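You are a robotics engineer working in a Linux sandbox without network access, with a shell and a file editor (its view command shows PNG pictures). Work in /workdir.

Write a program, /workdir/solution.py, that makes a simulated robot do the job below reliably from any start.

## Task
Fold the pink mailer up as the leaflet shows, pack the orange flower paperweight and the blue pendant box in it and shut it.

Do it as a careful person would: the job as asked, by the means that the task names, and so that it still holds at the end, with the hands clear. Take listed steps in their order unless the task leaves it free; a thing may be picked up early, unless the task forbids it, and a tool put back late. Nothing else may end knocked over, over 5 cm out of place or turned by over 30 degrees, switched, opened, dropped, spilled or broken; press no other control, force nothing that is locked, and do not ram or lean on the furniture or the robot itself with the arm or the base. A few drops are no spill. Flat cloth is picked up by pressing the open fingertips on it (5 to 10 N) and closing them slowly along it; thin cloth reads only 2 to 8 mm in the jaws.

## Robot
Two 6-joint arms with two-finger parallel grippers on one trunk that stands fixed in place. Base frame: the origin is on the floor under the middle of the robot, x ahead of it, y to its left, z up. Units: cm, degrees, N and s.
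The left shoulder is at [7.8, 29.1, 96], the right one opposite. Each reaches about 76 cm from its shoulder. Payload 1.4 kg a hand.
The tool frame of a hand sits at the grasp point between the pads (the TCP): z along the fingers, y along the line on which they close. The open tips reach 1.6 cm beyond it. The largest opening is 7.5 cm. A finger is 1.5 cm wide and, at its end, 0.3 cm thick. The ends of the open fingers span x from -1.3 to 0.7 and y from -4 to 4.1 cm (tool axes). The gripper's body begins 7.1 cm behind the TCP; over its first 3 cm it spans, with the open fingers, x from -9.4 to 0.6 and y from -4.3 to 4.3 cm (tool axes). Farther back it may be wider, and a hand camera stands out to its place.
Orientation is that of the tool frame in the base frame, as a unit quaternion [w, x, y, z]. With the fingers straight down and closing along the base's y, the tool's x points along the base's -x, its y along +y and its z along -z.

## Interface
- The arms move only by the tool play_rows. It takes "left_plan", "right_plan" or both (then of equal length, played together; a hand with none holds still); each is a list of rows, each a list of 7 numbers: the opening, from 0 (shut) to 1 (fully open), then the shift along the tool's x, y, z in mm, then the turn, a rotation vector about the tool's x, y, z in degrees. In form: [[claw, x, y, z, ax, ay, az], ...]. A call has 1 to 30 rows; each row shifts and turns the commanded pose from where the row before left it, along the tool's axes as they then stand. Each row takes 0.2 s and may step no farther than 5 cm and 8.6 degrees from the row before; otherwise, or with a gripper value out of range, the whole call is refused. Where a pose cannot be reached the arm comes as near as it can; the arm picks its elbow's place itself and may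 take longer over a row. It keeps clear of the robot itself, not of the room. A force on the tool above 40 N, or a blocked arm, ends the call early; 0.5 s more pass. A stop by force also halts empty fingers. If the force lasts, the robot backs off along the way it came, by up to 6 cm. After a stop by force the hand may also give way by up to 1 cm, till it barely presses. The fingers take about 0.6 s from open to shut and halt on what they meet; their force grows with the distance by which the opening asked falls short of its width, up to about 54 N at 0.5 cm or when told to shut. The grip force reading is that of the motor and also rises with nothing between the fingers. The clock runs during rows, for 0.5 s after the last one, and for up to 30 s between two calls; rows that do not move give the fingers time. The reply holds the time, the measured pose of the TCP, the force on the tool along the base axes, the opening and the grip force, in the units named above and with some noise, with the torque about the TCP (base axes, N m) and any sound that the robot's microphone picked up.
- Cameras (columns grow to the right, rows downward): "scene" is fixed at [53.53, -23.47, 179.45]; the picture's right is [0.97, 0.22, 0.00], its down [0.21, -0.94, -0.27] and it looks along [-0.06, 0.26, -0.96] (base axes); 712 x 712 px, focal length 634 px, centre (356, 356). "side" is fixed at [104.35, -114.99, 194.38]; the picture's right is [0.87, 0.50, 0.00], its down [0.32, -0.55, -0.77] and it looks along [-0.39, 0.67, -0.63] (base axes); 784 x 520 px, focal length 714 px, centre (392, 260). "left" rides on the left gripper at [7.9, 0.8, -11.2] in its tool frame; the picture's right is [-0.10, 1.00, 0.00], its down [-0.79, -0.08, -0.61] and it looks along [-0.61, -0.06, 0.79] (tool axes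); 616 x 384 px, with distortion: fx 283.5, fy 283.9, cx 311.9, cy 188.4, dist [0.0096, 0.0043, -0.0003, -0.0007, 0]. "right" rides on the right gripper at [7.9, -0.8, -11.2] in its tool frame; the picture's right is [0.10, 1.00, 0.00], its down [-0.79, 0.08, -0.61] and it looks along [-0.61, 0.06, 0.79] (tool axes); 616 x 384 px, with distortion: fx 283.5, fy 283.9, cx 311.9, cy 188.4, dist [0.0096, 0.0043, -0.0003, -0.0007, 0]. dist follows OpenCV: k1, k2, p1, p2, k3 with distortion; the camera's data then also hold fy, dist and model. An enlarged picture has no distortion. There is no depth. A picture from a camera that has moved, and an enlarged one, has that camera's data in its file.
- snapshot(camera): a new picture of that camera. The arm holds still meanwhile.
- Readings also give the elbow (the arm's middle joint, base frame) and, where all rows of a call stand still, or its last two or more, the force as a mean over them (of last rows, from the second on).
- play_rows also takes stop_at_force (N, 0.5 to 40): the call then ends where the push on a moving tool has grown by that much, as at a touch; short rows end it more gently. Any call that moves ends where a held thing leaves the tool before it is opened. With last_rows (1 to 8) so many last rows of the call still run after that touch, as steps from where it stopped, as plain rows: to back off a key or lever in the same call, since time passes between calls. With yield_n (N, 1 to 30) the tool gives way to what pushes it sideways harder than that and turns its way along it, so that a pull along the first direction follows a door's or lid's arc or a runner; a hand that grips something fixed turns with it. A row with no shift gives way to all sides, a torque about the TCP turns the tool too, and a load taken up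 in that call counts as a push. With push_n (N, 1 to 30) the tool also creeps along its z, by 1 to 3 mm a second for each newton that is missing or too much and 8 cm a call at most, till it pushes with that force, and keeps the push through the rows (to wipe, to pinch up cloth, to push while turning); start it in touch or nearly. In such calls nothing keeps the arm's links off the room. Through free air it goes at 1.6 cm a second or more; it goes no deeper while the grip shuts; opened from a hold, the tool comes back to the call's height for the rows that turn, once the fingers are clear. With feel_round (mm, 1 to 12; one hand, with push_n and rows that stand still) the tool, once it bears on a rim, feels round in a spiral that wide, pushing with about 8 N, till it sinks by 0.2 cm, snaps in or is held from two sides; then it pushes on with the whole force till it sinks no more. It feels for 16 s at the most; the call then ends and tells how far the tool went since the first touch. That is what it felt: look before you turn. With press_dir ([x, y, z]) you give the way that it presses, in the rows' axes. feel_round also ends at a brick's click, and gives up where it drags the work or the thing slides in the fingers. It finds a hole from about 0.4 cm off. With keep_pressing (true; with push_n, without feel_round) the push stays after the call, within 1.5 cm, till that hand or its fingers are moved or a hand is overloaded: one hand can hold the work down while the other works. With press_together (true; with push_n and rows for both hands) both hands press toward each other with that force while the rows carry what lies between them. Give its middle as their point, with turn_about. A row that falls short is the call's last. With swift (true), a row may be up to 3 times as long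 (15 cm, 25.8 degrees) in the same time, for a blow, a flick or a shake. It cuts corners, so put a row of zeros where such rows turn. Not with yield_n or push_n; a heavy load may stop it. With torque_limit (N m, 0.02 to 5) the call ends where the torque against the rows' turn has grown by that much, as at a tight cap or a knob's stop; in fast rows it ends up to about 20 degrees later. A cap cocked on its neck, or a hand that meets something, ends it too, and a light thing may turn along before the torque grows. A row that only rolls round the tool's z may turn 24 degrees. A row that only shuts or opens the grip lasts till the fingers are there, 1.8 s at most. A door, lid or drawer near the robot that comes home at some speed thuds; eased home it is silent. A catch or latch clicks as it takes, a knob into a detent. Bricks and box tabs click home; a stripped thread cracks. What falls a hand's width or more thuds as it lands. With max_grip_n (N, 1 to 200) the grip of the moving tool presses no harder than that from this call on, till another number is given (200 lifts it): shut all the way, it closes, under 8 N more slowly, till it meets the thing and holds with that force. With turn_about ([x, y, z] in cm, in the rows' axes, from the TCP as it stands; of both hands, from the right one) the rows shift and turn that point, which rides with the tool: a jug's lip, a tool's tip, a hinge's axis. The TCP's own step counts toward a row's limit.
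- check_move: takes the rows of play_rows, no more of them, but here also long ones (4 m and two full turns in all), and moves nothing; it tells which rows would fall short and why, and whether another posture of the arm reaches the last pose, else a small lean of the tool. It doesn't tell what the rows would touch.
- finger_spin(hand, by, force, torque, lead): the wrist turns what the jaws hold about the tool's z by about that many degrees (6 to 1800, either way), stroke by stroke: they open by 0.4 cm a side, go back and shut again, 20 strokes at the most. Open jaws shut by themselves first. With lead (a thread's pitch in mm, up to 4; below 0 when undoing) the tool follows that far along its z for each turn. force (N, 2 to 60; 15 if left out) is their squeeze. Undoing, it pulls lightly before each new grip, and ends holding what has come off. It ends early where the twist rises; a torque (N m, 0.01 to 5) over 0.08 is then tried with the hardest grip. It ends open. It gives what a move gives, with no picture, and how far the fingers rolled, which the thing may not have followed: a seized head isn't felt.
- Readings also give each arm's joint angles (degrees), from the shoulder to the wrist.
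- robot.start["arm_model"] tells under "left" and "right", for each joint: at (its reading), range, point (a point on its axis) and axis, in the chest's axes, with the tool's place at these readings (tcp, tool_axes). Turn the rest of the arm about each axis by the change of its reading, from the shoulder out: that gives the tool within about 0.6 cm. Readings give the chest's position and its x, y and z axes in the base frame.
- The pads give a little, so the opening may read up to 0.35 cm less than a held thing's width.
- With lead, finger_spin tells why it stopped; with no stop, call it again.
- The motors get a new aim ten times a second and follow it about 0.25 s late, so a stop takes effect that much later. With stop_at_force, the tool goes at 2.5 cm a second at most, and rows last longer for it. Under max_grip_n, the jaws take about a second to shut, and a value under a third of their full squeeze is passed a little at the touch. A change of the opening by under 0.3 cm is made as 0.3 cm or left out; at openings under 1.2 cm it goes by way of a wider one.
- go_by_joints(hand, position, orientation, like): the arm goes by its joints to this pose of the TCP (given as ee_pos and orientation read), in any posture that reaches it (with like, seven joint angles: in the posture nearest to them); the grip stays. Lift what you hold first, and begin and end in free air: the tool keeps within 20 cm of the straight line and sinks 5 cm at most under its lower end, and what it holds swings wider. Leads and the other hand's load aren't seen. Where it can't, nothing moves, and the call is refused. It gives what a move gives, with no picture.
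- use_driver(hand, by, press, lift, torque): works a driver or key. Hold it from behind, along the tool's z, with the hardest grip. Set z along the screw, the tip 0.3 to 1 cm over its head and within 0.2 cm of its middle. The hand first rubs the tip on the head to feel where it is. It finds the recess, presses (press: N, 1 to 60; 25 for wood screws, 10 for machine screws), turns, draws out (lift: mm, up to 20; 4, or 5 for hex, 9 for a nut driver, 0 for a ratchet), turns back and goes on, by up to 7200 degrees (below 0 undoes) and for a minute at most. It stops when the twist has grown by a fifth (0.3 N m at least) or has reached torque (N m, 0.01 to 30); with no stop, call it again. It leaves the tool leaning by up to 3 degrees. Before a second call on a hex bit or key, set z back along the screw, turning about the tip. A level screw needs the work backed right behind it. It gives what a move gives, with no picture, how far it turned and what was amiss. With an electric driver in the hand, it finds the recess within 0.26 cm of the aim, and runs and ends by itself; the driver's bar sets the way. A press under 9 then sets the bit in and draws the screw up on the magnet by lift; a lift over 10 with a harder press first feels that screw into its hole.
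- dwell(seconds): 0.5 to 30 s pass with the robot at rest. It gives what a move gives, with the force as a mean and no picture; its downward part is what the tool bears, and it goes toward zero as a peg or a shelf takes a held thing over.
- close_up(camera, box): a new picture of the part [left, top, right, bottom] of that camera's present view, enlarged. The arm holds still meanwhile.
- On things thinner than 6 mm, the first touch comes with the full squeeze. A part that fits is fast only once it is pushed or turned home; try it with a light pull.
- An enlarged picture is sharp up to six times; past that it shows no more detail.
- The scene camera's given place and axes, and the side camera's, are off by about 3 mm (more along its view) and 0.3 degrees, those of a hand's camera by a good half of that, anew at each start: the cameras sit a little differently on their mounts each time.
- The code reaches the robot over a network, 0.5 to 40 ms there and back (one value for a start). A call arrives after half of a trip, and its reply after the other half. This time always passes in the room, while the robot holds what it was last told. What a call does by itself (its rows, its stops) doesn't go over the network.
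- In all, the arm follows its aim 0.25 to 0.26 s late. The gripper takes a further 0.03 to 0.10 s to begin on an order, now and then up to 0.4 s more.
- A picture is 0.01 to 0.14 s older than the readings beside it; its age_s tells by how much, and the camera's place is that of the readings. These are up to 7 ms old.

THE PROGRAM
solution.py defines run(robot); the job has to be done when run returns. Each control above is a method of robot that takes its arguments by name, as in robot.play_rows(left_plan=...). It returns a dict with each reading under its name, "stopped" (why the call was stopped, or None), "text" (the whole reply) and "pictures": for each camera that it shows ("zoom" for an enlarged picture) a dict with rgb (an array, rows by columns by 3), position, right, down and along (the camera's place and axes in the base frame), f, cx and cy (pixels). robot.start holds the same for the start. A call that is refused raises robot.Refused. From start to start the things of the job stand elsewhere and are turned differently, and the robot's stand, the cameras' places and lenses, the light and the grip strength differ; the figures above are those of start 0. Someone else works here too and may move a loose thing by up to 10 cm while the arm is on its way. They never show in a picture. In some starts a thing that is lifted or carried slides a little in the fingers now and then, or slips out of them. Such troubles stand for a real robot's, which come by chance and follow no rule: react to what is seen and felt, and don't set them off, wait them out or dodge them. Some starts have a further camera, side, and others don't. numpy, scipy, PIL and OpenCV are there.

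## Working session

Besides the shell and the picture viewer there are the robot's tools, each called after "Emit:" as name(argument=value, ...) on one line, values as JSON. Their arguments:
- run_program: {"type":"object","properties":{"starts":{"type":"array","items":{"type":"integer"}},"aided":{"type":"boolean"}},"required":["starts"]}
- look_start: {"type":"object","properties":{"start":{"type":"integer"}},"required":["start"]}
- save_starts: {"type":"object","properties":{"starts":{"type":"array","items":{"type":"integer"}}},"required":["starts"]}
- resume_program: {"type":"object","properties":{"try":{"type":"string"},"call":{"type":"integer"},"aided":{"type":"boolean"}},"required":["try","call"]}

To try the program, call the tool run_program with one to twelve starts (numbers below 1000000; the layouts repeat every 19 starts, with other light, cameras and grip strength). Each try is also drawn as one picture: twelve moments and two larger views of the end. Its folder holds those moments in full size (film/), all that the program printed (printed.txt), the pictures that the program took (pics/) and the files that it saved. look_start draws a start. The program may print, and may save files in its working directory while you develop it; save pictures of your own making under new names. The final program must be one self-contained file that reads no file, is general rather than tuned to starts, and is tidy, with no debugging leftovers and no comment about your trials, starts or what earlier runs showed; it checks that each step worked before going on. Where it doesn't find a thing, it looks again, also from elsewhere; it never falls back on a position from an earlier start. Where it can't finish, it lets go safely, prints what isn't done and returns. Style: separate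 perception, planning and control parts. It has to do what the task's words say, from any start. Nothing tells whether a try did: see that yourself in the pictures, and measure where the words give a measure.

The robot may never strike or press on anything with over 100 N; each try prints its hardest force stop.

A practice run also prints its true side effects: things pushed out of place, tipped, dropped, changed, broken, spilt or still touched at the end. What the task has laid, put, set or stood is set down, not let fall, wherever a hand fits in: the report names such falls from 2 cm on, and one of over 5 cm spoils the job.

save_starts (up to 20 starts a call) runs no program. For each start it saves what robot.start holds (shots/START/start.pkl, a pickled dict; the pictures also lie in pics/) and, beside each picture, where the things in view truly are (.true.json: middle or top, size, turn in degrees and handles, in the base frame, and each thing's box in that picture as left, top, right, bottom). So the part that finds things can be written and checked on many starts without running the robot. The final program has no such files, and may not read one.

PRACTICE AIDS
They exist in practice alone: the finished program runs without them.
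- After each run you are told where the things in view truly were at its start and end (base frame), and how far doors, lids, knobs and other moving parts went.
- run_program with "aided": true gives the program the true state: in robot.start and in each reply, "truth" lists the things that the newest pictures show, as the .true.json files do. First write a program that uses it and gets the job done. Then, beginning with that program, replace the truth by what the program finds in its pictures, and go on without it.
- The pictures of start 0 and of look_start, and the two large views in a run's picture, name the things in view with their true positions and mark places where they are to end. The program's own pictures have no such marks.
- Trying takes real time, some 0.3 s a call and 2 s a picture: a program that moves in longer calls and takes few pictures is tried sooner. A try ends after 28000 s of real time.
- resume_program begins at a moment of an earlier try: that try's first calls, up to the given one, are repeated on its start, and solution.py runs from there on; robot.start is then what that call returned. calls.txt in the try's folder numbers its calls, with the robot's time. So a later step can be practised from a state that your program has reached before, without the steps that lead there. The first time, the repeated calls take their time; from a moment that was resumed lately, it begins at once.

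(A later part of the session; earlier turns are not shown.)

```bash
cd /workdir; cat src/b_sight.py; sed -n 1,96p src/b_model.py
```

```text
# ============================================================================ perception: pictures


class View:
    """A picture without distortion or colour cast, and the camera that took it."""

    def __init__(self, picture):
        self.eye = np.array(picture["position"], float)
        self.axes = np.array([picture["right"], picture["down"], picture["along"]], float).T
        self.f, self.centre, rgb = picture["f"], np.array([picture["cx"], picture["cy"]], float), picture["rgb"]
        if "dist" in picture:
            matrix = lambda fy: np.array([[self.f, 0, picture["cx"]], [0, fy, picture["cy"]], [0, 0, 1]])
            rgb = cv2.undistort(rgb, matrix(picture["fy"]), np.array(picture["dist"]), None, matrix(self.f))
        rgb = cv2.GaussianBlur(rgb.astype(np.float32), (0, 0), 0.7) + 1
        some = rgb[::4, ::4].reshape(-1, 3)
        greys = some[(some.min(1) > 0.8 * some.max(1)) & (some.max(1) > 0.6 * np.percentile(some.max(1), 90))]
        rgb /= np.median(greys, 0) if len(greys) > 100 else np.percentile(some, 90)
        self.red, self.green, self.blue = np.moveaxis(rgb, -1, 0)
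        self.bright, self.size = rgb.max(-1), np.array(rgb.shape[1::-1])
        self.vivid = 1 - rgb.min(-1) / self.bright
        warm, cool = 1 - self.green / self.red, (self.blue - self.green) / self.red
        self.pink = np.clip((warm + 1.2 * np.minimum(cool, 0) - 3 * np.maximum(cool - 0.17, 0) - 0.04) / 0.16, 0, 1)
        dark = opened((self.bright < 0.42) & (self.pink < 0.5) & (self.vivid < 0.25) | (self.bright < 0.12), 7)
        self.hidden = cv2.dilate(dark.astype(np.uint8), np.ones((5, 5))).astype(np.float32)

    def moved(self, pivot, shift, twist):
        """The same picture, with the camera turned about a point and shifted."""
        view = copy.copy(self)
        view.eye, view.axes = pivot + shift + twist @ (self.eye - pivot), twist @ self.axes
        return view

    def depth(self, points):
        return (points - self.eye) @ self.axes[:, 2]

    def project(self, points):
        local = (points - self.eye) @ self.axes
        return self.centre + self.f * local[..., :2] / np.maximum(local[..., 2:], 0.1)

    def on_level(self, pixels, height):
        """The points at a height that are seen at these pixels."""
        flat = (np.asarray(pixels, float) - self.centre) / self.f
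        rays = np.concatenate([flat, np.ones_like(flat[..., :1])], -1) @ self.axes.T
        return self.eye + rays * (height - self.eye[2]) / np.minimum(rays[..., 2:], -0.05)

    def read(self, layer, pixels, outside=0.0):
        """A layer's values at a table of pixels."""
        return cv2.remap(np.float32(layer), np.float32(pixels), None, cv2.INTER_LINEAR, borderValue=outside)


def opened(mask, width):
    disc = cv2.getStructuringElement(cv2.MORPH_ELLIPSE, (width, width))
    return cv2.morphologyEx(mask.astype(np.uint8), cv2.MORPH_OPEN, disc) > 0


def patches(mask, least=30):
    """The pixels of each connected patch of a mask, the largest first."""
    _, labels, stats, _ = cv2.connectedComponentsWithStats(mask.astype(np.uint8))
    return [np.argwhere(labels == k)[:, ::-1] for k in 1 + np.argsort(-stats[1:, 4])[:20] if stats[k, 4] >= least]


# ============================================================================ perception: the mailer


def rim_samples():
    """Points along the rims of both faces of all panels: their panels, places on the blank, and directions."""
    samples = []
    for k, (_, _, _, outline) in enumerate(PANELS.values()):
        for a, b in zip(outline, np.roll(outline, -1, 0)):
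            count = max(1, round(np.linalg.norm(b - a) / 0.6))
            samples += [(k, a + (n + 0.5) / count * (b - a) + face * CARD / 2 * Z, unit(b - a)) for n in range(count) for face in (1, -1)]
    return [np.array(column) for column in zip(*samples)]


def slab(name):
    """The planes that bound a panel, and which of them look pink: the faces and creases do, the cut edges don't."""
    hull = ConvexHull(PANELS[name][3][:, :2])
    outside = hull.points[hull.simplices].mean(1) + 0.1 * hull.equations[:, :2]
    creases = np.any([(outside @ sides[:, :2].T + sides[:, 2]).max(1) < 0 for sides in PANEL_SIDES.values()], 0)
    return np.r_[np.insert(hull.equations, 2, 0, 1), [[0, 0, 1, -CARD / 2], [0, 0, -1, -CARD / 2]]], np.r_[creases, True, True]


RIM_PANELS, RIM_POINTS, RIM_WAYS = rim_samples()
SLABS = {name: slab(name) for name in PANELS}


def rim_points(mailer, which):
    origins, axes = (np.array(part)[RIM_PANELS[which]] for part in zip(*mailer.frames().values()))
    return origins + apply(axes, RIM_POINTS[which]), apply(axes, RIM_WAYS[which])


def cast_rays(mailer, eye, targets):
    """How far each ray from an eye through a target gets, and whether it ends on pink."""
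    rays = unit(targets - eye)
    reach, pink = np.full(len(rays), np.inf), np.zeros(len(rays), bool)
    for name, (origin, axes) in mailer.frames().items():
        planes, coloured = SLABS[name]
        rate = rays @ axes @ planes[:, :3].T + 1e-12
        crossing = -((eye - origin) @ axes @ planes[:, :3].T + planes[:, 3]) / rate
        entries = np.where(rate < 0, crossing, 0)
        entry = entries.max(1)
        hit = (entry < np.where(rate > 0, crossing, np.inf).min(1)) & (entry < reach)
        reach[hit], pink[hit] = entry[hit], coloured[entries[hit].argmax(1)]
    return reach, pink


class Edges:
    """The borders of pink that a view should show of the mailer, each matched with one within reach in the picture."""

    def __init__(self, mailer, view, reach, panels=PANELS):
        which = np.flatnonzero(np.isin(RIM_PANELS, [list(PANELS).index(name) for name in panels]))
        points, ways = rim_points(mailer, which)
        across, margin = unit(np.cross(ways, points - view.eye)), max(reach / 3, 0.07)
        (near, pink), (far, other) = (cast_rays(mailer, view.eye, points + s * margin * across) for s in (1, -1))
        shown = (pink != other) & (np.minimum(near, far) > np.linalg.norm(points - view.eye, axis=1) - 0.5 - 3 * margin)
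        steps = np.linspace(-1, 1, 25) * (reach + 2 * margin)
        lines = view.project(points[:, None] + steps[:, None] * (np.where(pink, -1, 1)[:, None] * across)[:, None])
        shown &= (view.depth(points) > 4) & (view.read(view.hidden, lines, 1).max(1) < 0.5)
        profile, span = view.read(view.pink, lines)[shown], max(1, round(12 * margin / (reach + 2 * margin)))
        fall = profile[:, :-2 * span] - profile[:, 2 * span:]
        middles = steps[span:-span]
        peak = (fall - 0.2 * (middles / reach) ** 2).argmax(1)
        self.strength = fall[np.arange(len(fall)), peak]
        weights = np.maximum(fall - 0.4 * self.strength[:, None], 1e-6) * (np.abs(middles - middles[peak, None]) < 1.5 * margin)
        self.offsets = weights @ middles / weights.sum(1)
        pixels_per_cm = (lines[shown, 13] - lines[shown, 11]) / (steps[13] - steps[11])
        self.found = lines[shown, 12] + self.offsets[:, None] * pixels_per_cm
        normals = unit(view.project(points + 0.05 * ways) - view.project(points))[shown, ::-1] * [1, -1]
        self.gauge = normals * view.depth(points[shown])[:, None] / view.f
        self.which, self.reach = which[shown], reach

    def misses(self, mailer, view):
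        """How far the matched borders lie from those of a mailer, in cm."""
        return ((view.project(rim_points(mailer, self.which)[0]) - self.found) * self.gauge).sum(1)

    @property
    def matches(self):
        return np.clip(self.strength / 0.5, 0, 1) * np.exp(-((self.offsets / self.reach) ** 2))


def adjust(model, spreads, reaches, start=None):
    """The values for which a model, which gives pairs of mailer and view, fits the pictures; spreads say how far from zero they are likely."""
    x, spreads = np.zeros(len(spreads)) if start is None else start.copy(), np.array(spreads, float)
    for reach in reaches:
        edges = [Edges(mailer, view, reach) for mailer, view in model(x)]
        misses = lambda x: np.concatenate([e.misses(*pair) for e, pair in zip(edges, model(x))])
        miss, trust = misses(x), np.concatenate([np.clip(e.strength / 0.4 - 0.5, 0, 1) for e in edges])
        slopes = np.array([(misses(x + 0.01 * step) - miss) / 0.01 for step in np.diag(spreads)]).T
        scale, change = max(reach / 4, 0.06), np.zeros(len(x))
        for wide in (3, 2, 1, 1, 1):
            weights = trust / ((wide * scale) ** 2 + (miss + slopes @ change) ** 2) / 4
            change = -np.linalg.solve(slopes.T * weights @ slopes + np.eye(len(x)), slopes.T * weights @ miss + x / spreads)
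        x += change * spreads
    return x


def search_mailer(view, mailer, turns):
    """The place, anywhere in a view, at which the mailer's shape covers the pink best."""
    cell, count = 0.4, 170
    pink = view.pink - 0.4 * (1 - view.pink) * (1 - view.hidden)
    reach = np.linspace(-1, 1, 2 * count + 1) * count * cell
    seen = view.read(pink, view.project(mailer.origin + reach[:, None, None] * Y + reach[:, None] * X))
    options = []
    for angle in turns:
        turned, shape = Mailer(mailer.origin, mailer.yaw + angle, mailer.folds), np.zeros((count + 1, count + 1), np.float32)
        for name, (origin, axes) in turned.frames().items():
            shadow = view.on_level(view.project(origin + PANELS[name][3] @ axes.T), TABLE) - mailer.origin
            cv2.fillPoly(shape, [np.int32(8 * (shadow[:, :2] / cell + count / 2))], 1, shift=3)
        shape -= 0.5 * (cv2.dilate(shape, np.ones((5, 5))) - shape)
        _, score, _, corner = cv2.minMaxLoc(cv2.matchTemplate(seen, shape, cv2.TM_CCORR))
        options.append((score, angle, corner))
    _, angle, corner = max(options)
    return Mailer(mailer.origin[:2] + (np.array(corner) - count / 2) * cell, mailer.yaw + angle, mailer.folds)


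def carried_by(panel):
    """A panel and all that hang on it."""
    return [panel] + [name for child, (parent, *_) in PANELS.items() if parent == panel for name in carried_by(child)]


def nudged(mailer, x):
    """A mailer with its place, its turn and, as far as they are given, its folds changed."""
    changes = np.r_[0, x[3:], np.zeros(len(PANELS))]
    return Mailer(mailer.origin[:2] + x[:2], mailer.yaw + x[2], {name: fold + change for (name, fold), change in zip(mailer.folds.items(), changes)})


def panned(view, twist):
    return view.moved(view.eye, 0, rot_exp(twist))


def fit_place(view, mailer):
    return nudged(mailer, adjust(lambda x: [(nudged(mailer, x), view)], [1, 1, 3], (1.2, 0.7, 0.45, 0.3)))


def cover(view, mailer):
    """By how many square cm the pink outweighs the rest within the mailer's outline; on its base, anything may lie."""
    shape = np.zeros(view.pink.shape, np.uint8)
    for name, (origin, axes) in mailer.frames().items():
        corners = origin + PANELS[name][3] @ axes.T
        cv2.fillPoly(shape, [np.int32(8 * view.project(corners))], 2 if name == "base" else 1, shift=3)
    votes = np.where(shape == 2, 1, 2 * view.pink - 1)[(shape > 0) & (view.hidden < 0.5)]
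    return votes.sum() * (view.depth(mailer.origin) / view.f) ** 2


def search_fold(views, mailer, panel):
    """The fold of a panel at which it, and what hangs on it, matches the views best."""

    def likeness(angle):
        state = mailer.folded({panel: angle})
        matches = np.concatenate([Edges(state, view, 0.25, PANELS if panel == "lid" else carried_by(panel)).matches for view in views])
        return (matches - 0.35).sum() + 0.7 * sum(cover(view, state) for view in views) - abs(angle - mailer.folds[panel]) / 20

    lowest = 0 if PANELS[panel][0] == "base" else -52 if "ear" in panel or panel == "lid" else -12
    return max(np.arange(lowest, 121, 2 if panel in ("back wall", "lid") else 4), key=likeness)


def ill_fitting(views, mailer):
    """The panels whose borders aren't where the views should show them."""
    edges = [Edges(mailer, view, 0.3) for view in views]
    matches, panels = np.concatenate([e.matches for e in edges]), np.concatenate([RIM_PANELS[e.which] for e in edges])
    return [name for k, name in enumerate(PANELS) if k and (panels == k).sum() > 8 and matches[panels == k].mean() < 0.3]


def fit_mailer(above, others, mailer, doubtful=()):
    """The mailer as views show it, from a guess that may be far out at the folds of the doubtful panels."""
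    mailer = fit_place(above, mailer)
    others = [panned(view, adjust(lambda x: [(mailer, panned(view, x))], [0.5] * 3, (0.8, 0.5, 0.3))) for view in others]
    for panel in doubtful:
        mailer = mailer.folded({panel: search_fold((above, *others), mailer, panel)})
    spreads = [0.5, 0.5, 2] + [6 if name in doubtful else 2.5 for name in PANELS][1:]

    def model(x):
        state, twists = nudged(mailer, x[:len(spreads)]), x[len(spreads):].reshape(-1, 3)
        return [(state, above)] + [(state, panned(view, twist)) for view, twist in zip(others, twists)]

    fitted = model(adjust(model, spreads + [0.3] * 3 * len(others), (0.6, 0.45, 0.3, 0.2, 0.2)))
    mailer, views = fitted[0][0], [view for _, view in fitted]
    more = [panel for panel in ill_fitting(views, mailer) if panel not in doubtful]
    return fit_mailer(above, views[1:], mailer, [panel for panel in PANELS if panel in (*doubtful, *more)]) if more else mailer


def agreement(view, mailer, reach=0.3):
    """The share of the mailer's borders that a view shows in their places, and their number."""
    matches = Edges(mailer, view, reach).matches
    return matches.sum() / (len(matches) + 5), len(matches)


# ============================================================================ the mailer

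TABLE = 74.0
CARD = 0.3  # thickness
HALF_DEPTH, EAR_U, WALL_U, TOP_U, INNER_U, WING_U = 5.15, 8.49, 8.83, 14.12, 14.81, 7.7
LID_V, TUCK_V = 10.46, 20.42


def blank_panels():
    """name: (parent, point on the crease, way out from it, outline); u to the right, v to the lid."""

    def both(half):
        return half + [(-u, v) for u, v in half[::-1]]

    ear = [(8.5, 5.5), (12.83, 5.5), (13.22, 5.92), (13.22, 8.67), (10.8, 10.07), (8.5, 10.25)]
    front = both([(0.3, -9.35), (0.78, -9.64), (1.07, -10.37), (8.5, -10.37), (8.5, -5.15)])
    tuck = both([(7.24, 20.42), (7.24, 22.86), (7.07, 23.7), (6.6, 24.42), (5.88, 24.89), (5.04, 25.06)])
    panels = {
        "base": (None, (0, 0), (0, 0), both([(8.83, -5.15), (8.83, 5.15)])),
        "front wall": ("base", (0, -HALF_DEPTH), (0, -1), front),
        "back wall": ("base", (0, HALF_DEPTH), (0, 1), both([(8.5, 5.15), (8.5, 10.46)])),
        "lid": ("back wall", (0, LID_V), (0, 1), both([(7.74, 10.46), (7.74, 20.42)])),
        "tuck flap": ("lid", (0, TUCK_V), (0, 1), tuck),
    }
    for side, s in (("right", 1), ("left", -1)):
        for name, parent, crease, outline in (
            ("front ear", "front wall", EAR_U, [(u, -v) for u, v in ear[::-1]]),
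            ("back ear", "back wall", EAR_U, ear),
            ("outer wall", "base", WALL_U, [(8.83, -5.15), (9.4, -5.28), (14.12, -5.28), (14.12, 5.28), (9.4, 5.28), (8.83, 5.15)]),
            ("wall top", side + " outer wall", TOP_U, [(14.12, -4.9), (14.81, -4.87), (14.81, 4.87), (14.12, 4.9)]),
            ("inner wall", side + " wall top", INNER_U, [(14.81, -4.87), (19.88, -4.56), (19.88, 4.56), (14.81, 4.87)]),
            ("lid wing", "lid", WING_U, [(7.74, 10.7), (8.5, 10.85), (9.15, 11.2), (9.85, 11.8), (10.6, 12.6), (12.08, 14.96), (12.08, 18.2), (7.74, 19.75)]),
        ):
            panels[f"{side} {name}"] = (parent, (s * crease, 0), (s, 0), [(s * u, v) for u, v in outline[::s]])
    flat = lambda points: np.pad(np.array(points, float), [(0, 0)] * (np.ndim(points) - 1) + [(0, 1)])
    return {name: (parent, flat(at), flat(way), flat(outline)) for name, (parent, at, way, outline) in panels.items()}


PANELS = blank_panels()
PANEL_SIDES = {name: ConvexHull(panel[3][:, :2]).equations for name, panel in PANELS.items()}


class Mailer:
    """Where the mailer lies and how far each crease is folded."""

    def __init__(self, xy, yaw, folds=()):
        self.origin, self.yaw = np.array([xy[0], xy[1], TABLE]), yaw
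        self.axes = turn(Z, yaw)
        self.folds = {name: 0.0 for name in PANELS}
        self.folds.update(folds)

    def folded(self, changes):
        return Mailer(self.origin, self.yaw, {**self.folds, **changes})

    @property
    def place(self):
        return np.r_[self.origin[:2], self.yaw]

    def put(self, place):
        return Mailer(place[:2], place[2], self.folds)

    def at(self, u, v, height=0.0):
        return self.origin + self.axes @ [u, v, height]

    def way(self, u, v, up=0.0):
        return self.axes @ [u, v, up]

    def frames(self):
        """For each panel the (origin, axes) that take a point of the flat blank to its place."""
        frames = {"base": (self.origin + CARD / 2 * Z, self.axes)}
        for name, (parent, crease, way, _) in PANELS.items():
            if parent:
                origin, axes = frames[parent]
                fold = turn(np.cross(way, Z), self.folds[name])
                frames[name] = (origin + axes @ (crease - fold @ crease), axes @ fold)
        return frames

    def on(self, panel, u, v, inward=0.0):
        """The place of a panel's point, which is given as on the flat blank."""
        origin, axes = self.frames()[panel]
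        return origin + axes @ [u, v, inward]

    def facing(self, panel):
        """The way that a panel's inner face looks."""
        return self.frames()[panel][1][:, 2]

    def distances(self, points):
        """For each panel, how far points are from it."""
        distances = {}
        for name, (origin, axes) in self.frames().items():
            local = (points - origin) @ axes
            beside = (local[..., :2] @ PANEL_SIDES[name][:, :2].T + PANEL_SIDES[name][:, 2]).max(-1)
            distances[name] = np.hypot(np.maximum(beside, 0), local[..., 2]) - CARD / 2
        return distances
```

```bash
cd /workdir; cat src/c_plan.py; cat src/dev4.py; cat b4.sh
```

```text
# ============================================================================ planning

REST = np.array([-9, -12, 102, 78, 72, -66.0])  # an arm that is out of the way, with its camera on the work
NO_LOAD = np.zeros(6)
FLEX = 0.06  # cm by which a hand sinks, unread, for each newton with which its fingertips press down
EASY, FAIR, RISKY = 35, 60, 120  # costs of plans; from 46 on, some margin is used up


class Stuck(Exception):
    """A step can't be planned or didn't work."""


class Moved(Stuck):
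    """A thing isn't where it was seen."""


def hand_attitudes():
    leans = [np.eye(3)]
    for tilt in range(8, 73, 8):
        count = 4 * max(2, round(tilt / 8 + 0.6))
        leans += [turn(np.array([cos(a), sin(a), 0]), tilt) for a in np.arange(count) * 360 / count]
    return np.array([lean @ turn(Z, roll) @ FINGERS_DOWN for lean in leans for roll in range(0, 360, 30)])


ATTITUDES = hand_attitudes()


def tip_reach(R, way, gap=0.0):
    """How far the fingertips' ends stand out from their middle along a way."""
    along = np.abs(way @ R)
    return 0.55 * along[..., 0] + (0.22 + gap / 2) * along[..., 1]


class Scene:
    """What the arms have to keep clear of."""

    def __init__(self, mailer, things, table=None):
        self.mailer, self.things, self.table = mailer, things, table
        self.misreadings = {hand: Misreading(hand) for hand in SIDE}

    def having(self, mailer):
        scene = copy.copy(self)
        scene.mailer = mailer
        return scene

    def without(self, name):
        scene = copy.copy(self)
        scene.things = {other: block for other, block in self.things.items() if other != name}
        return scene

    def distance(self, points):
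        """How far points are from the table, the mailer and the things."""
        things = [block.distance(points) for block in self.things.values()]
        return np.min([points[..., 2] - TABLE, *self.mailer.distances(points).values(), *things], 0)

    def room_for(self, places):
        """How far the mailer, at places (x, y, yaw), would be from the things, and its base from the table's edge."""
        mailer, places = self.mailer, np.asarray(places, float)
        origins, axes = np.insert(places[..., None, :2], 2, TABLE, -1), transpose(turn(Z, places[..., 2]))
        rim = origins + (rim_points(mailer, slice(None, None, 7))[0] - mailer.origin) @ mailer.axes @ axes
        base = origins + PANELS["base"][3] @ axes
        outside = [block for block in self.things.values() if np.linalg.norm(block.centre - mailer.origin) > WALL_U]
        return np.min([-self.table.distance(base).max(-1)] + [block.distance(rim).min(-1) for block in (BEAM, *outside)], 0)

    def clearance(self, balls, mailer=None, touching=(), other=None):
        """Spare room of arm postures, in cm beyond what is needed."""
        room, near_tip = trunk_clearance(balls)[..., None], np.minimum(0.12 * FROM_TIP, 1)
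        for name, block in self.things.items():
            gaps = block.distance(balls) - RADII - near_tip
            room = np.minimum(room, np.where(FROM_TIP < 8, 9, gaps) if name in touching else gaps)
        gaps = balls[..., 2] - TABLE
        for name, distance in (mailer or self.mailer).distances(balls).items():
            gaps = np.minimum(gaps, np.where(FROM_TIP < 7, 9, distance) if name in touching else distance)
        gaps = (gaps - RADII) / np.maximum(near_tip, 0.3) - 0.6
        room = np.minimum(room, np.where(FROM_TIP < (2 if touching else 0), 9, gaps)).min(-1)
        return room if other is None else np.minimum(room, arm_clearance(balls, other))


def trunk_clearance(balls):
    shoulders = np.where(np.arange(len(RADII)) < len(UPPER_BALLS) + len(FORE_BALLS), np.inf, LEFT_SHOULDER.distance(np.abs(balls)))
    return (np.min([BEAM.distance(balls), MAST.distance(balls), shoulders], 0) - RADII)[..., 2:].min(-1) - 2


def arm_clearance(balls, other):
    """Spare room between postures of one arm and one or more of the other."""
    other = other.reshape(-1, 3)
    other = np.c_[other, np.resize(RADII, len(other))]
    other = np.float32(other[np.unique(np.round(other / 0.6), axis=0, return_index=True)[1]])
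    near, far = np.float32(balls - other[0, :3]), other[:, :3] - other[0, :3]
    squares = (near**2).sum(-1)[..., None] + (far**2).sum(-1) - 2 * near @ far.T
    return ((np.sqrt(np.abs(squares)) - other[:, 3]).min(-1) - RADII).min(-1) - 1.3


def tightness(room):
    return np.where(room < 0, 40 - 20 * room, 0) + 1.5 * np.maximum(2 - room, 0) ** 2


class Station:
    """A place that the fingertips have to pass, with what is asked of the hand there.

    place and liking are functions of the hand's attitudes; liking is a cost, about 1 for a fair one.
    load is the push that is planned there, strain the hardest that it may come to.
    """

    def __init__(self, place, liking, gap=0.0, mailer=None, touching=(), load=NO_LOAD, steady=1.0, turned=np.eye(3), attitudes=None):
        self.place = place if callable(place) else lambda R: np.broadcast_to(place, R.shape[:-1])
        self.liking, self.gap, self.mailer, self.touching, self.steady = liking, gap, mailer, touching, steady
        self.load, self.turned, self.attitudes = np.r_[load, 0, 0, 0][:6], turned, attitudes
        self.strain = self.load

    def straining(self, more):
        station = copy.copy(self)
        station.strain = self.strain + np.r_[more, 0, 0, 0][:6]
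        return station


class Course:
    """The attitudes in which one hand can pass a row of stations.

    A soft arm pushes by being sent beyond where it is, so that posture needs room as well as the true one.
    """

    def __init__(self, scene, hand, stations, attitudes=None, keep=360):
        self.hand, self.stations, self.options = hand, stations, []
        usual = scene.mailer.axes @ ATTITUDES if attitudes is None else attitudes
        for station in stations:
            attitudes = usual if station.attitudes is None else station.attitudes
            R = station.turned @ attitudes
            tips = station.place(R)
            q, spare = inverse(hand, tips, R)
            cost = station.liking(R) + tightness((spare - 7) / 5)
            best = np.argsort(cost)[:keep]
            best = best[cost[best] <= max(35, cost.min())]
            sent = scene.misreadings[hand].reading(tips[best], R[best])
            sent += give(hand, sent, station.strain)
            balls = arm_balls(hand, np.stack([q[best], sent], 1), station.gap)
            flexed = balls[:, 0] + FLEX * min(station.strain[2], 0) * (FROM_TIP > 8)[:, None] * Z
            room = np.minimum(scene.clearance(flexed, station.mailer, station.touching), trunk_clearance(balls[:, 1]) + 0.5)
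            cost = cost[best] + tightness(np.minimum(room, (to_limits(sent) - 3) / 2))
            self.options.append((cost, q[best], tips[best], attitudes[best], balls if station.strain.any() else balls[:, :1]))

    def best(self, other=None, start=None):
        """(cost, poses, spheres) of the best way through, past the other arm's spheres; its worst station counts most."""
        total, trail, before, costs = None, [], None, []
        for station, (cost, q, _, R, balls) in zip(self.stations, self.options):
            if other is not None:
                cost = cost + tightness(arm_clearance(balls, other).min(-1))
            costs.append(cost)
            if total is None:
                total = cost if start is None else cost + np.abs(q - start).max(1) / 120
            else:
                swing = np.degrees(np.arccos(np.clip((np.einsum("aij,bij->ab", R, before[1]) - 1) / 2, -1, 1)))
                jump = np.abs(q[:, None] - before[0]).max(-1)
                step = total + station.steady * (swing / 25 + (swing / 22) ** 2) + 50 * (jump > 70)
                trail.append(step.argmin(1))
                total = cost + step.min(1)
            before = q, R
        picks = [total.argmin()]
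        for back in trail[::-1]:
            picks.insert(0, back[picks[0]])
        chosen = [[part[k] for part in option] for option, k in zip(self.options, picks)]
        poses = [Pose(c[2], s.turned @ c[3], s.gap, s.load) for c, s in zip(chosen, self.stations)]
        return max(cost[k] for cost, k in zip(costs, picks)) + 0.2 * total.min(), poses, np.array([c[4][[0, -1]] for c in chosen])


class Pose:
    """An aim for one hand: fingertips, attitude, opening and the push (N, N cm) to exert."""

    def __init__(self, tip, R, gap, load=NO_LOAD):
        self.tip, self.R, self.gap, self.load = np.array(tip, float), R, gap, np.r_[load, 0, 0, 0][:6]

    def but(self, shift=0.0, gap=None, load=None):
        return Pose(self.tip + shift, self.R, self.gap if gap is None else gap, self.load if load is None else load)

    def toward(self, other, share):
        R = self.R @ rot_exp(share * rot_log(self.R.T @ other.R))
        return Pose(self.tip + share * (other.tip - self.tip), R, other.gap, self.load + share * (other.load - self.load))


def finely(poses, step):
    path = poses[:1]
    for a, b in zip(poses, poses[1:]):
        count = int(max(np.linalg.norm(b.tip - a.tip), np.linalg.norm(rot_log(a.R.T @ b.R)) / 25) / step) + 1
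        path += [a.toward(b, (k + 1) / count) for k in range(count)]
    return path


def plan_transit(scene, hand, start, goal, gap, other, cargo=None):
    """Joint angles that lead an arm, with any points that it carries, from one posture to another through free air."""

    def room(q):
        spare = scene.clearance(arm_balls(hand, q, gap), other=other)
        if cargo is None:
            return spare
        tips, R = forward(hand, q)
        return np.minimum(spare, scene.distance(tips[:, None] + cargo @ transpose(R)).min(-1) - 0.6)

    nodes = [start, goal, REST]
    for end in (start, goal):
        tip, R = forward(hand, end)
        home = unit((forward(hand, REST)[0] - tip) * [1, 1, 0])
        for shift in (4 * Z, 10 * Z, 18 * Z, -6 * R[:, 2], 6 * home + 3 * Z, 10 * home + 12 * Z, 5 * X + 6 * Z):
            nodes.append(inverse(hand, tip + shift, R)[0])
    chance = np.random.default_rng(0)
    mix = chance.dirichlet([1, 1, 0.7], 90) @ np.array(nodes[:3])
    nodes = np.r_[nodes, mix + chance.normal(0, [12, 14, 14, 18, 18, 25], mix.shape)]
    spare = room(nodes)
    usable = (spare > 1) & (nodes > JOINT_RANGE[:, 0] + 6).all(1) & (nodes < JOINT_RANGE[:, 1] - 6).all(1) & (nodes[:, 2] > 30)
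    usable[:2] = True
    nodes, spare = nodes[usable], spare[usable]
    length = (np.abs(nodes[:, None] - nodes) * [1.5, 1.5, 1.5, 1, 1, 0.8]).max(-1) + 8
    checked = set()
    for _ in range(250):
        route = shortest_route(length)
        if route is None:
            break
        for a, b in zip(route, route[1:]):
            if (a, b) not in checked:
                checked.add((a, b))
                share = np.linspace(0, 1, int(length[a, b] / 3) + 2)
                ramp = share * length[a, b] / 15
                need = np.minimum(np.minimum(spare[a] - 0.2 + ramp, spare[b] - 0.2 + ramp[::-1]), 1)
                if (room(nodes[a] + share[:, None] * (nodes[b] - nodes[a])) < need).any():
                    length[a, b] = length[b, a] = np.inf
                    break
        else:
            return nodes[route[1:]]
    raise Stuck(f"no free way for the {hand} arm")


def shortest_route(length):
    """The shortest way from node 0 to node 1 of a graph, or None."""
    total, back = length[0].copy(), np.zeros(len(length), int)
    for _ in range(5):
        step = total[:, None] + length
        better = step.min(0) < total
        back, total = np.where(better, step.argmin(0), back), np.minimum(total, step.min(0))
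    route = [1]
    while route[0]:
        route.insert(0, back[route[0]])
    return route if np.isfinite(total[1]) else None

import time as _time
def mark(job,name):
    r=job.hands.robot
    open(f'mark_{r.n}.pkl','wb').write(zlib.compress(pickle.dumps((r.n,r.T,_dump(job))))); print('MARK',r.n,name,'stage',job.at,'t',r.t,'real %.0f'%(_time.time()-T0))
T0=_time.time()
class Enough(Exception): pass
class DevJob(Job):
    def look(s,doubtful=()):
        t0=_time.process_time(); s.guess=(s.mailer,list(doubtful)); Job.look(s,doubtful); m=s.mailer; T=s.hands.robot.T
        print('LOOK',m.place,short(m.folds),'cpu %.1f'%(_time.process_time()-t0))
        if 'pink mailer' in T:
            t=true_mailer(s.hands.robot); print('TRUE',t.place,short(t.folds),'| err',m.place-t.place,short({k:m.folds[k]-v for k,v in t.folds.items() if abs(m.folds[k]-v)>3}))
        mark(s,'')
        s.looks=getattr(s,'looks',0)+1
        if s.looks>=LOOKS: raise Enough
    def get_ready(s):
        Job.get_ready(s)
        if TOUCH: touch_test(s)
    def make_room(s,planner,fav,e=False):
        p=Job.make_room(s,planner,fav,e); print('  plan',p.hand,round(p.cost)); return p
    def move_mailer(s,goal): print('  move to',goal); Job.move_mailer(s,goal)
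    def attempt(s,step,e=False): print('STEP',step.name,'call',s.hands.robot.n); Job.attempt(s,step,e)
def spy(cls,name,show):
    f=getattr(cls,name) if not isinstance(cls,dict) else cls[name]
    def g(*a,**k):
        t=_time.process_time(); r=f(*a,**k); print('  ',name,show(a,r),'cpu %.1f'%(_time.process_time()-t)); return r
    cls.__setitem__(name,g) if isinstance(cls,dict) else setattr(cls,name,g)
spy(Eyes,'calibrate',lambda a,r:np.round(np.median(r),2))
spy(globals(),'plan_move',lambda a,r:(r.end,r.hand,round(r.cost,1),[(p[1].tip-a[0].mailer.origin)@a[0].mailer.axes for p in(r.poses,r.hold_poses) if p]))
#lambda a,r:(a[1][-1],round(r.cost,1),[(p[1].tip-a[0].mailer.origin)@a[0].mailer.axes for p in(r.poses,r.hold_poses) if p]))
#lambda a,r:(a[1][-1],r.hand,round(r.cost,1)))
spy(globals(),'find_place',lambda a,r:r)
def _inp(self,mailer):
    view=self.view_of(mailer); seen=fit_place(view,mailer); print('   in_place',seen.place-mailer.place,'%.2f %d'%agreement(view,seen)); self.view_of=lambda m:view
    r=_inp0(self,mailer); del self.view_of; return r
_inp0=Eyes.in_place; Eyes.in_place=_inp
QUIET=True; TRACE=(); TOUCH=False
_note=Body.note
def _logged(s,reading):
    _note(s,reading); r=s.robot; n,kw=r.n,r.kw
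    if not hasattr(r,'T'): return reading
    f=sys._getframe(1); chain=[]; m=None
    while f:
        chain.append(f.f_code.co_name)
        if isinstance(f.f_locals.get('self'),Job) and f.f_locals['self'].scene: m=f.f_locals['self'].mailer
        f=f.f_back
    chain=[c for c in chain[::-1] if hasattr(Hands,c) and c not in('play','move')]
    true=None
    if set(chain)&set(TRACE) and 'travel' not in chain:
        s.eyes.as_given(TRACE_CAM,m.at(0,4,3),20 if TRACE_CAM=='scene' else 0) if TRACE_CAM in s.eyes.lenses else r.close_up(camera='side',box=side_box(r,m))
        if 'pink mailer' in r.T: t=true_mailer(r); true=(t.place,t.folds,r.T['pink mailer'].get('tilt'))
    rec=dict(n=n,t=r.t,kw=kw,chain=chain,place=m and m.place,true=true,text=[l[:160] for l in reading['text'].split('\n') if not l.startswith(('left_','right_','chest','time_s','left joints','right joints','stops so far'))],
        arms={h:dict(tip=a.tip,R=a.pose[1],aim=a.aim.tip,aimR=a.aim.R,load=a.aim.load,agap=a.aim.gap,gap=a.gap,grip=a.grip,force=a.force,q=a.read_joints) for h,a in s.arms.items()})
    with open('log.pkl','ab') as out: pickle.dump(rec,out)
    return reading
Body.note=_logged
TRACE_CAM='scene'
def side_box(r,m):
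    p=SIDE_CAM; d=m.at(0,3,3)-p['position']; z=d@p['along']; u=np.array([p['cx']+p['f']*(d@p['right'])/z,p['cy']+p['f']*(d@p['down'])/z]); k=20*p['f']/z
    return [int(x) for x in (*(u-k),*(u+k))]
LOOKS,UNTIL,FROM=999,99,None
def prepare(job): pass
def run(robot):
    global SIDE_CAM; SIDE_CAM=robot.start.get('pictures',{}).get('side')
    global STATE
    if STATES:
        now={t['name'].replace('pink mailer ',''):t for t in robot.start.get('truth',[])}
        def far(S):
            T=pickle.loads(zlib.decompress(base64.b64decode(S)))[1]
            return sum(np.abs(np.subtract(t.get('centre',0),T[k].get('centre',0))).sum()+abs(t.get('now',0)-T[k].get('now',0)) for k,t in now.items() if k in T)
        STATE=min(STATES,key=far)
    if STATE: job=restore(robot); job.looks=0
    else: job=DevJob(Counted(robot)); job.at=0
    if FROM is not None: job.at=FROM
    if SIDE_CAM is None: SIDE_CAM=getattr(job,'side_cam',None)
    if SIDE_CAM: job.side_cam={k:v for k,v in SIDE_CAM.items() if k!='rgb'}
    try:
        prepare(job)
        for k,(name,stage) in enumerate(job.stages()):
            if job.at<=k<=UNTIL: job.at=k; print('STAGE',name); stage()
    except Stuck as e: print('STUCK',e); job.hands.release(job.scene)
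    except Enough: pass
    if not STATE and QUIET: print('\n'*40)
def touch_test(job):
    H=job.hands; m=job.mailer
    for hand in SIDE:
        for lean in (0,35):
            p=m.at(0,8,CARD); lk=lambda R:((angle_between(-R[...,2],Z)-lean)/6)**2
            plan=plan_alone(job.scene,hand,[Station(on_face(p,Z,2.5),lk,touching=tuple(PANELS)),Station(on_face(p,Z),lk,touching=tuple(PANELS),steady=50)])
            if plan.cost>FAIR: continue
            H.travel(job.scene,hand,plan.poses[0]); a=H.arms[hand]; low=plan.poses[1]; H.move(hand,[low.but(.5*Z)]*2,step=.8); H.trim(hand); z=[]
            for f in (3,6): H.move(hand,[low.but(load=-f*Z)]*3,step=.4); z.append(a.tip[2]-low.tip[2])
            print('TOUCH',hand,angle_between(-low.R[:,2],Z).round(),np.array(z),(a.tip-low.tip)[:2]); H.move(hand,[low,plan.poses[0]])
        H.rest(job.scene)
#!/bin/bash
# b4.sh 'python lines' [run call]...   dev build of the whole job
cd /workdir
lines="$1"; shift
( cat src/{a_geom,b_model,b_sight,b_things,b_eyes,c_plan,e_steps,e_move,e_order,d_ctrl,f_skills,g_job}.py
if [ "$lines" != final ]; then cat src/dev2.py src/dev4.py; echo "$lines"; echo "STATE=None; STATES=[]"
while [ -n "$1" ]; do echo "STATES.append('$(base64 -w0 runs/$1/mark_$2.pkl)')"; grep "MARK $2 " runs/$1/printed.txt >&2; shift; shift; done; fi ) > solution.py
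python3 -c "import ast;ast.parse(open('solution.py').read())"; python3 -m pyflakes solution.py 2>/dev/null | head
```

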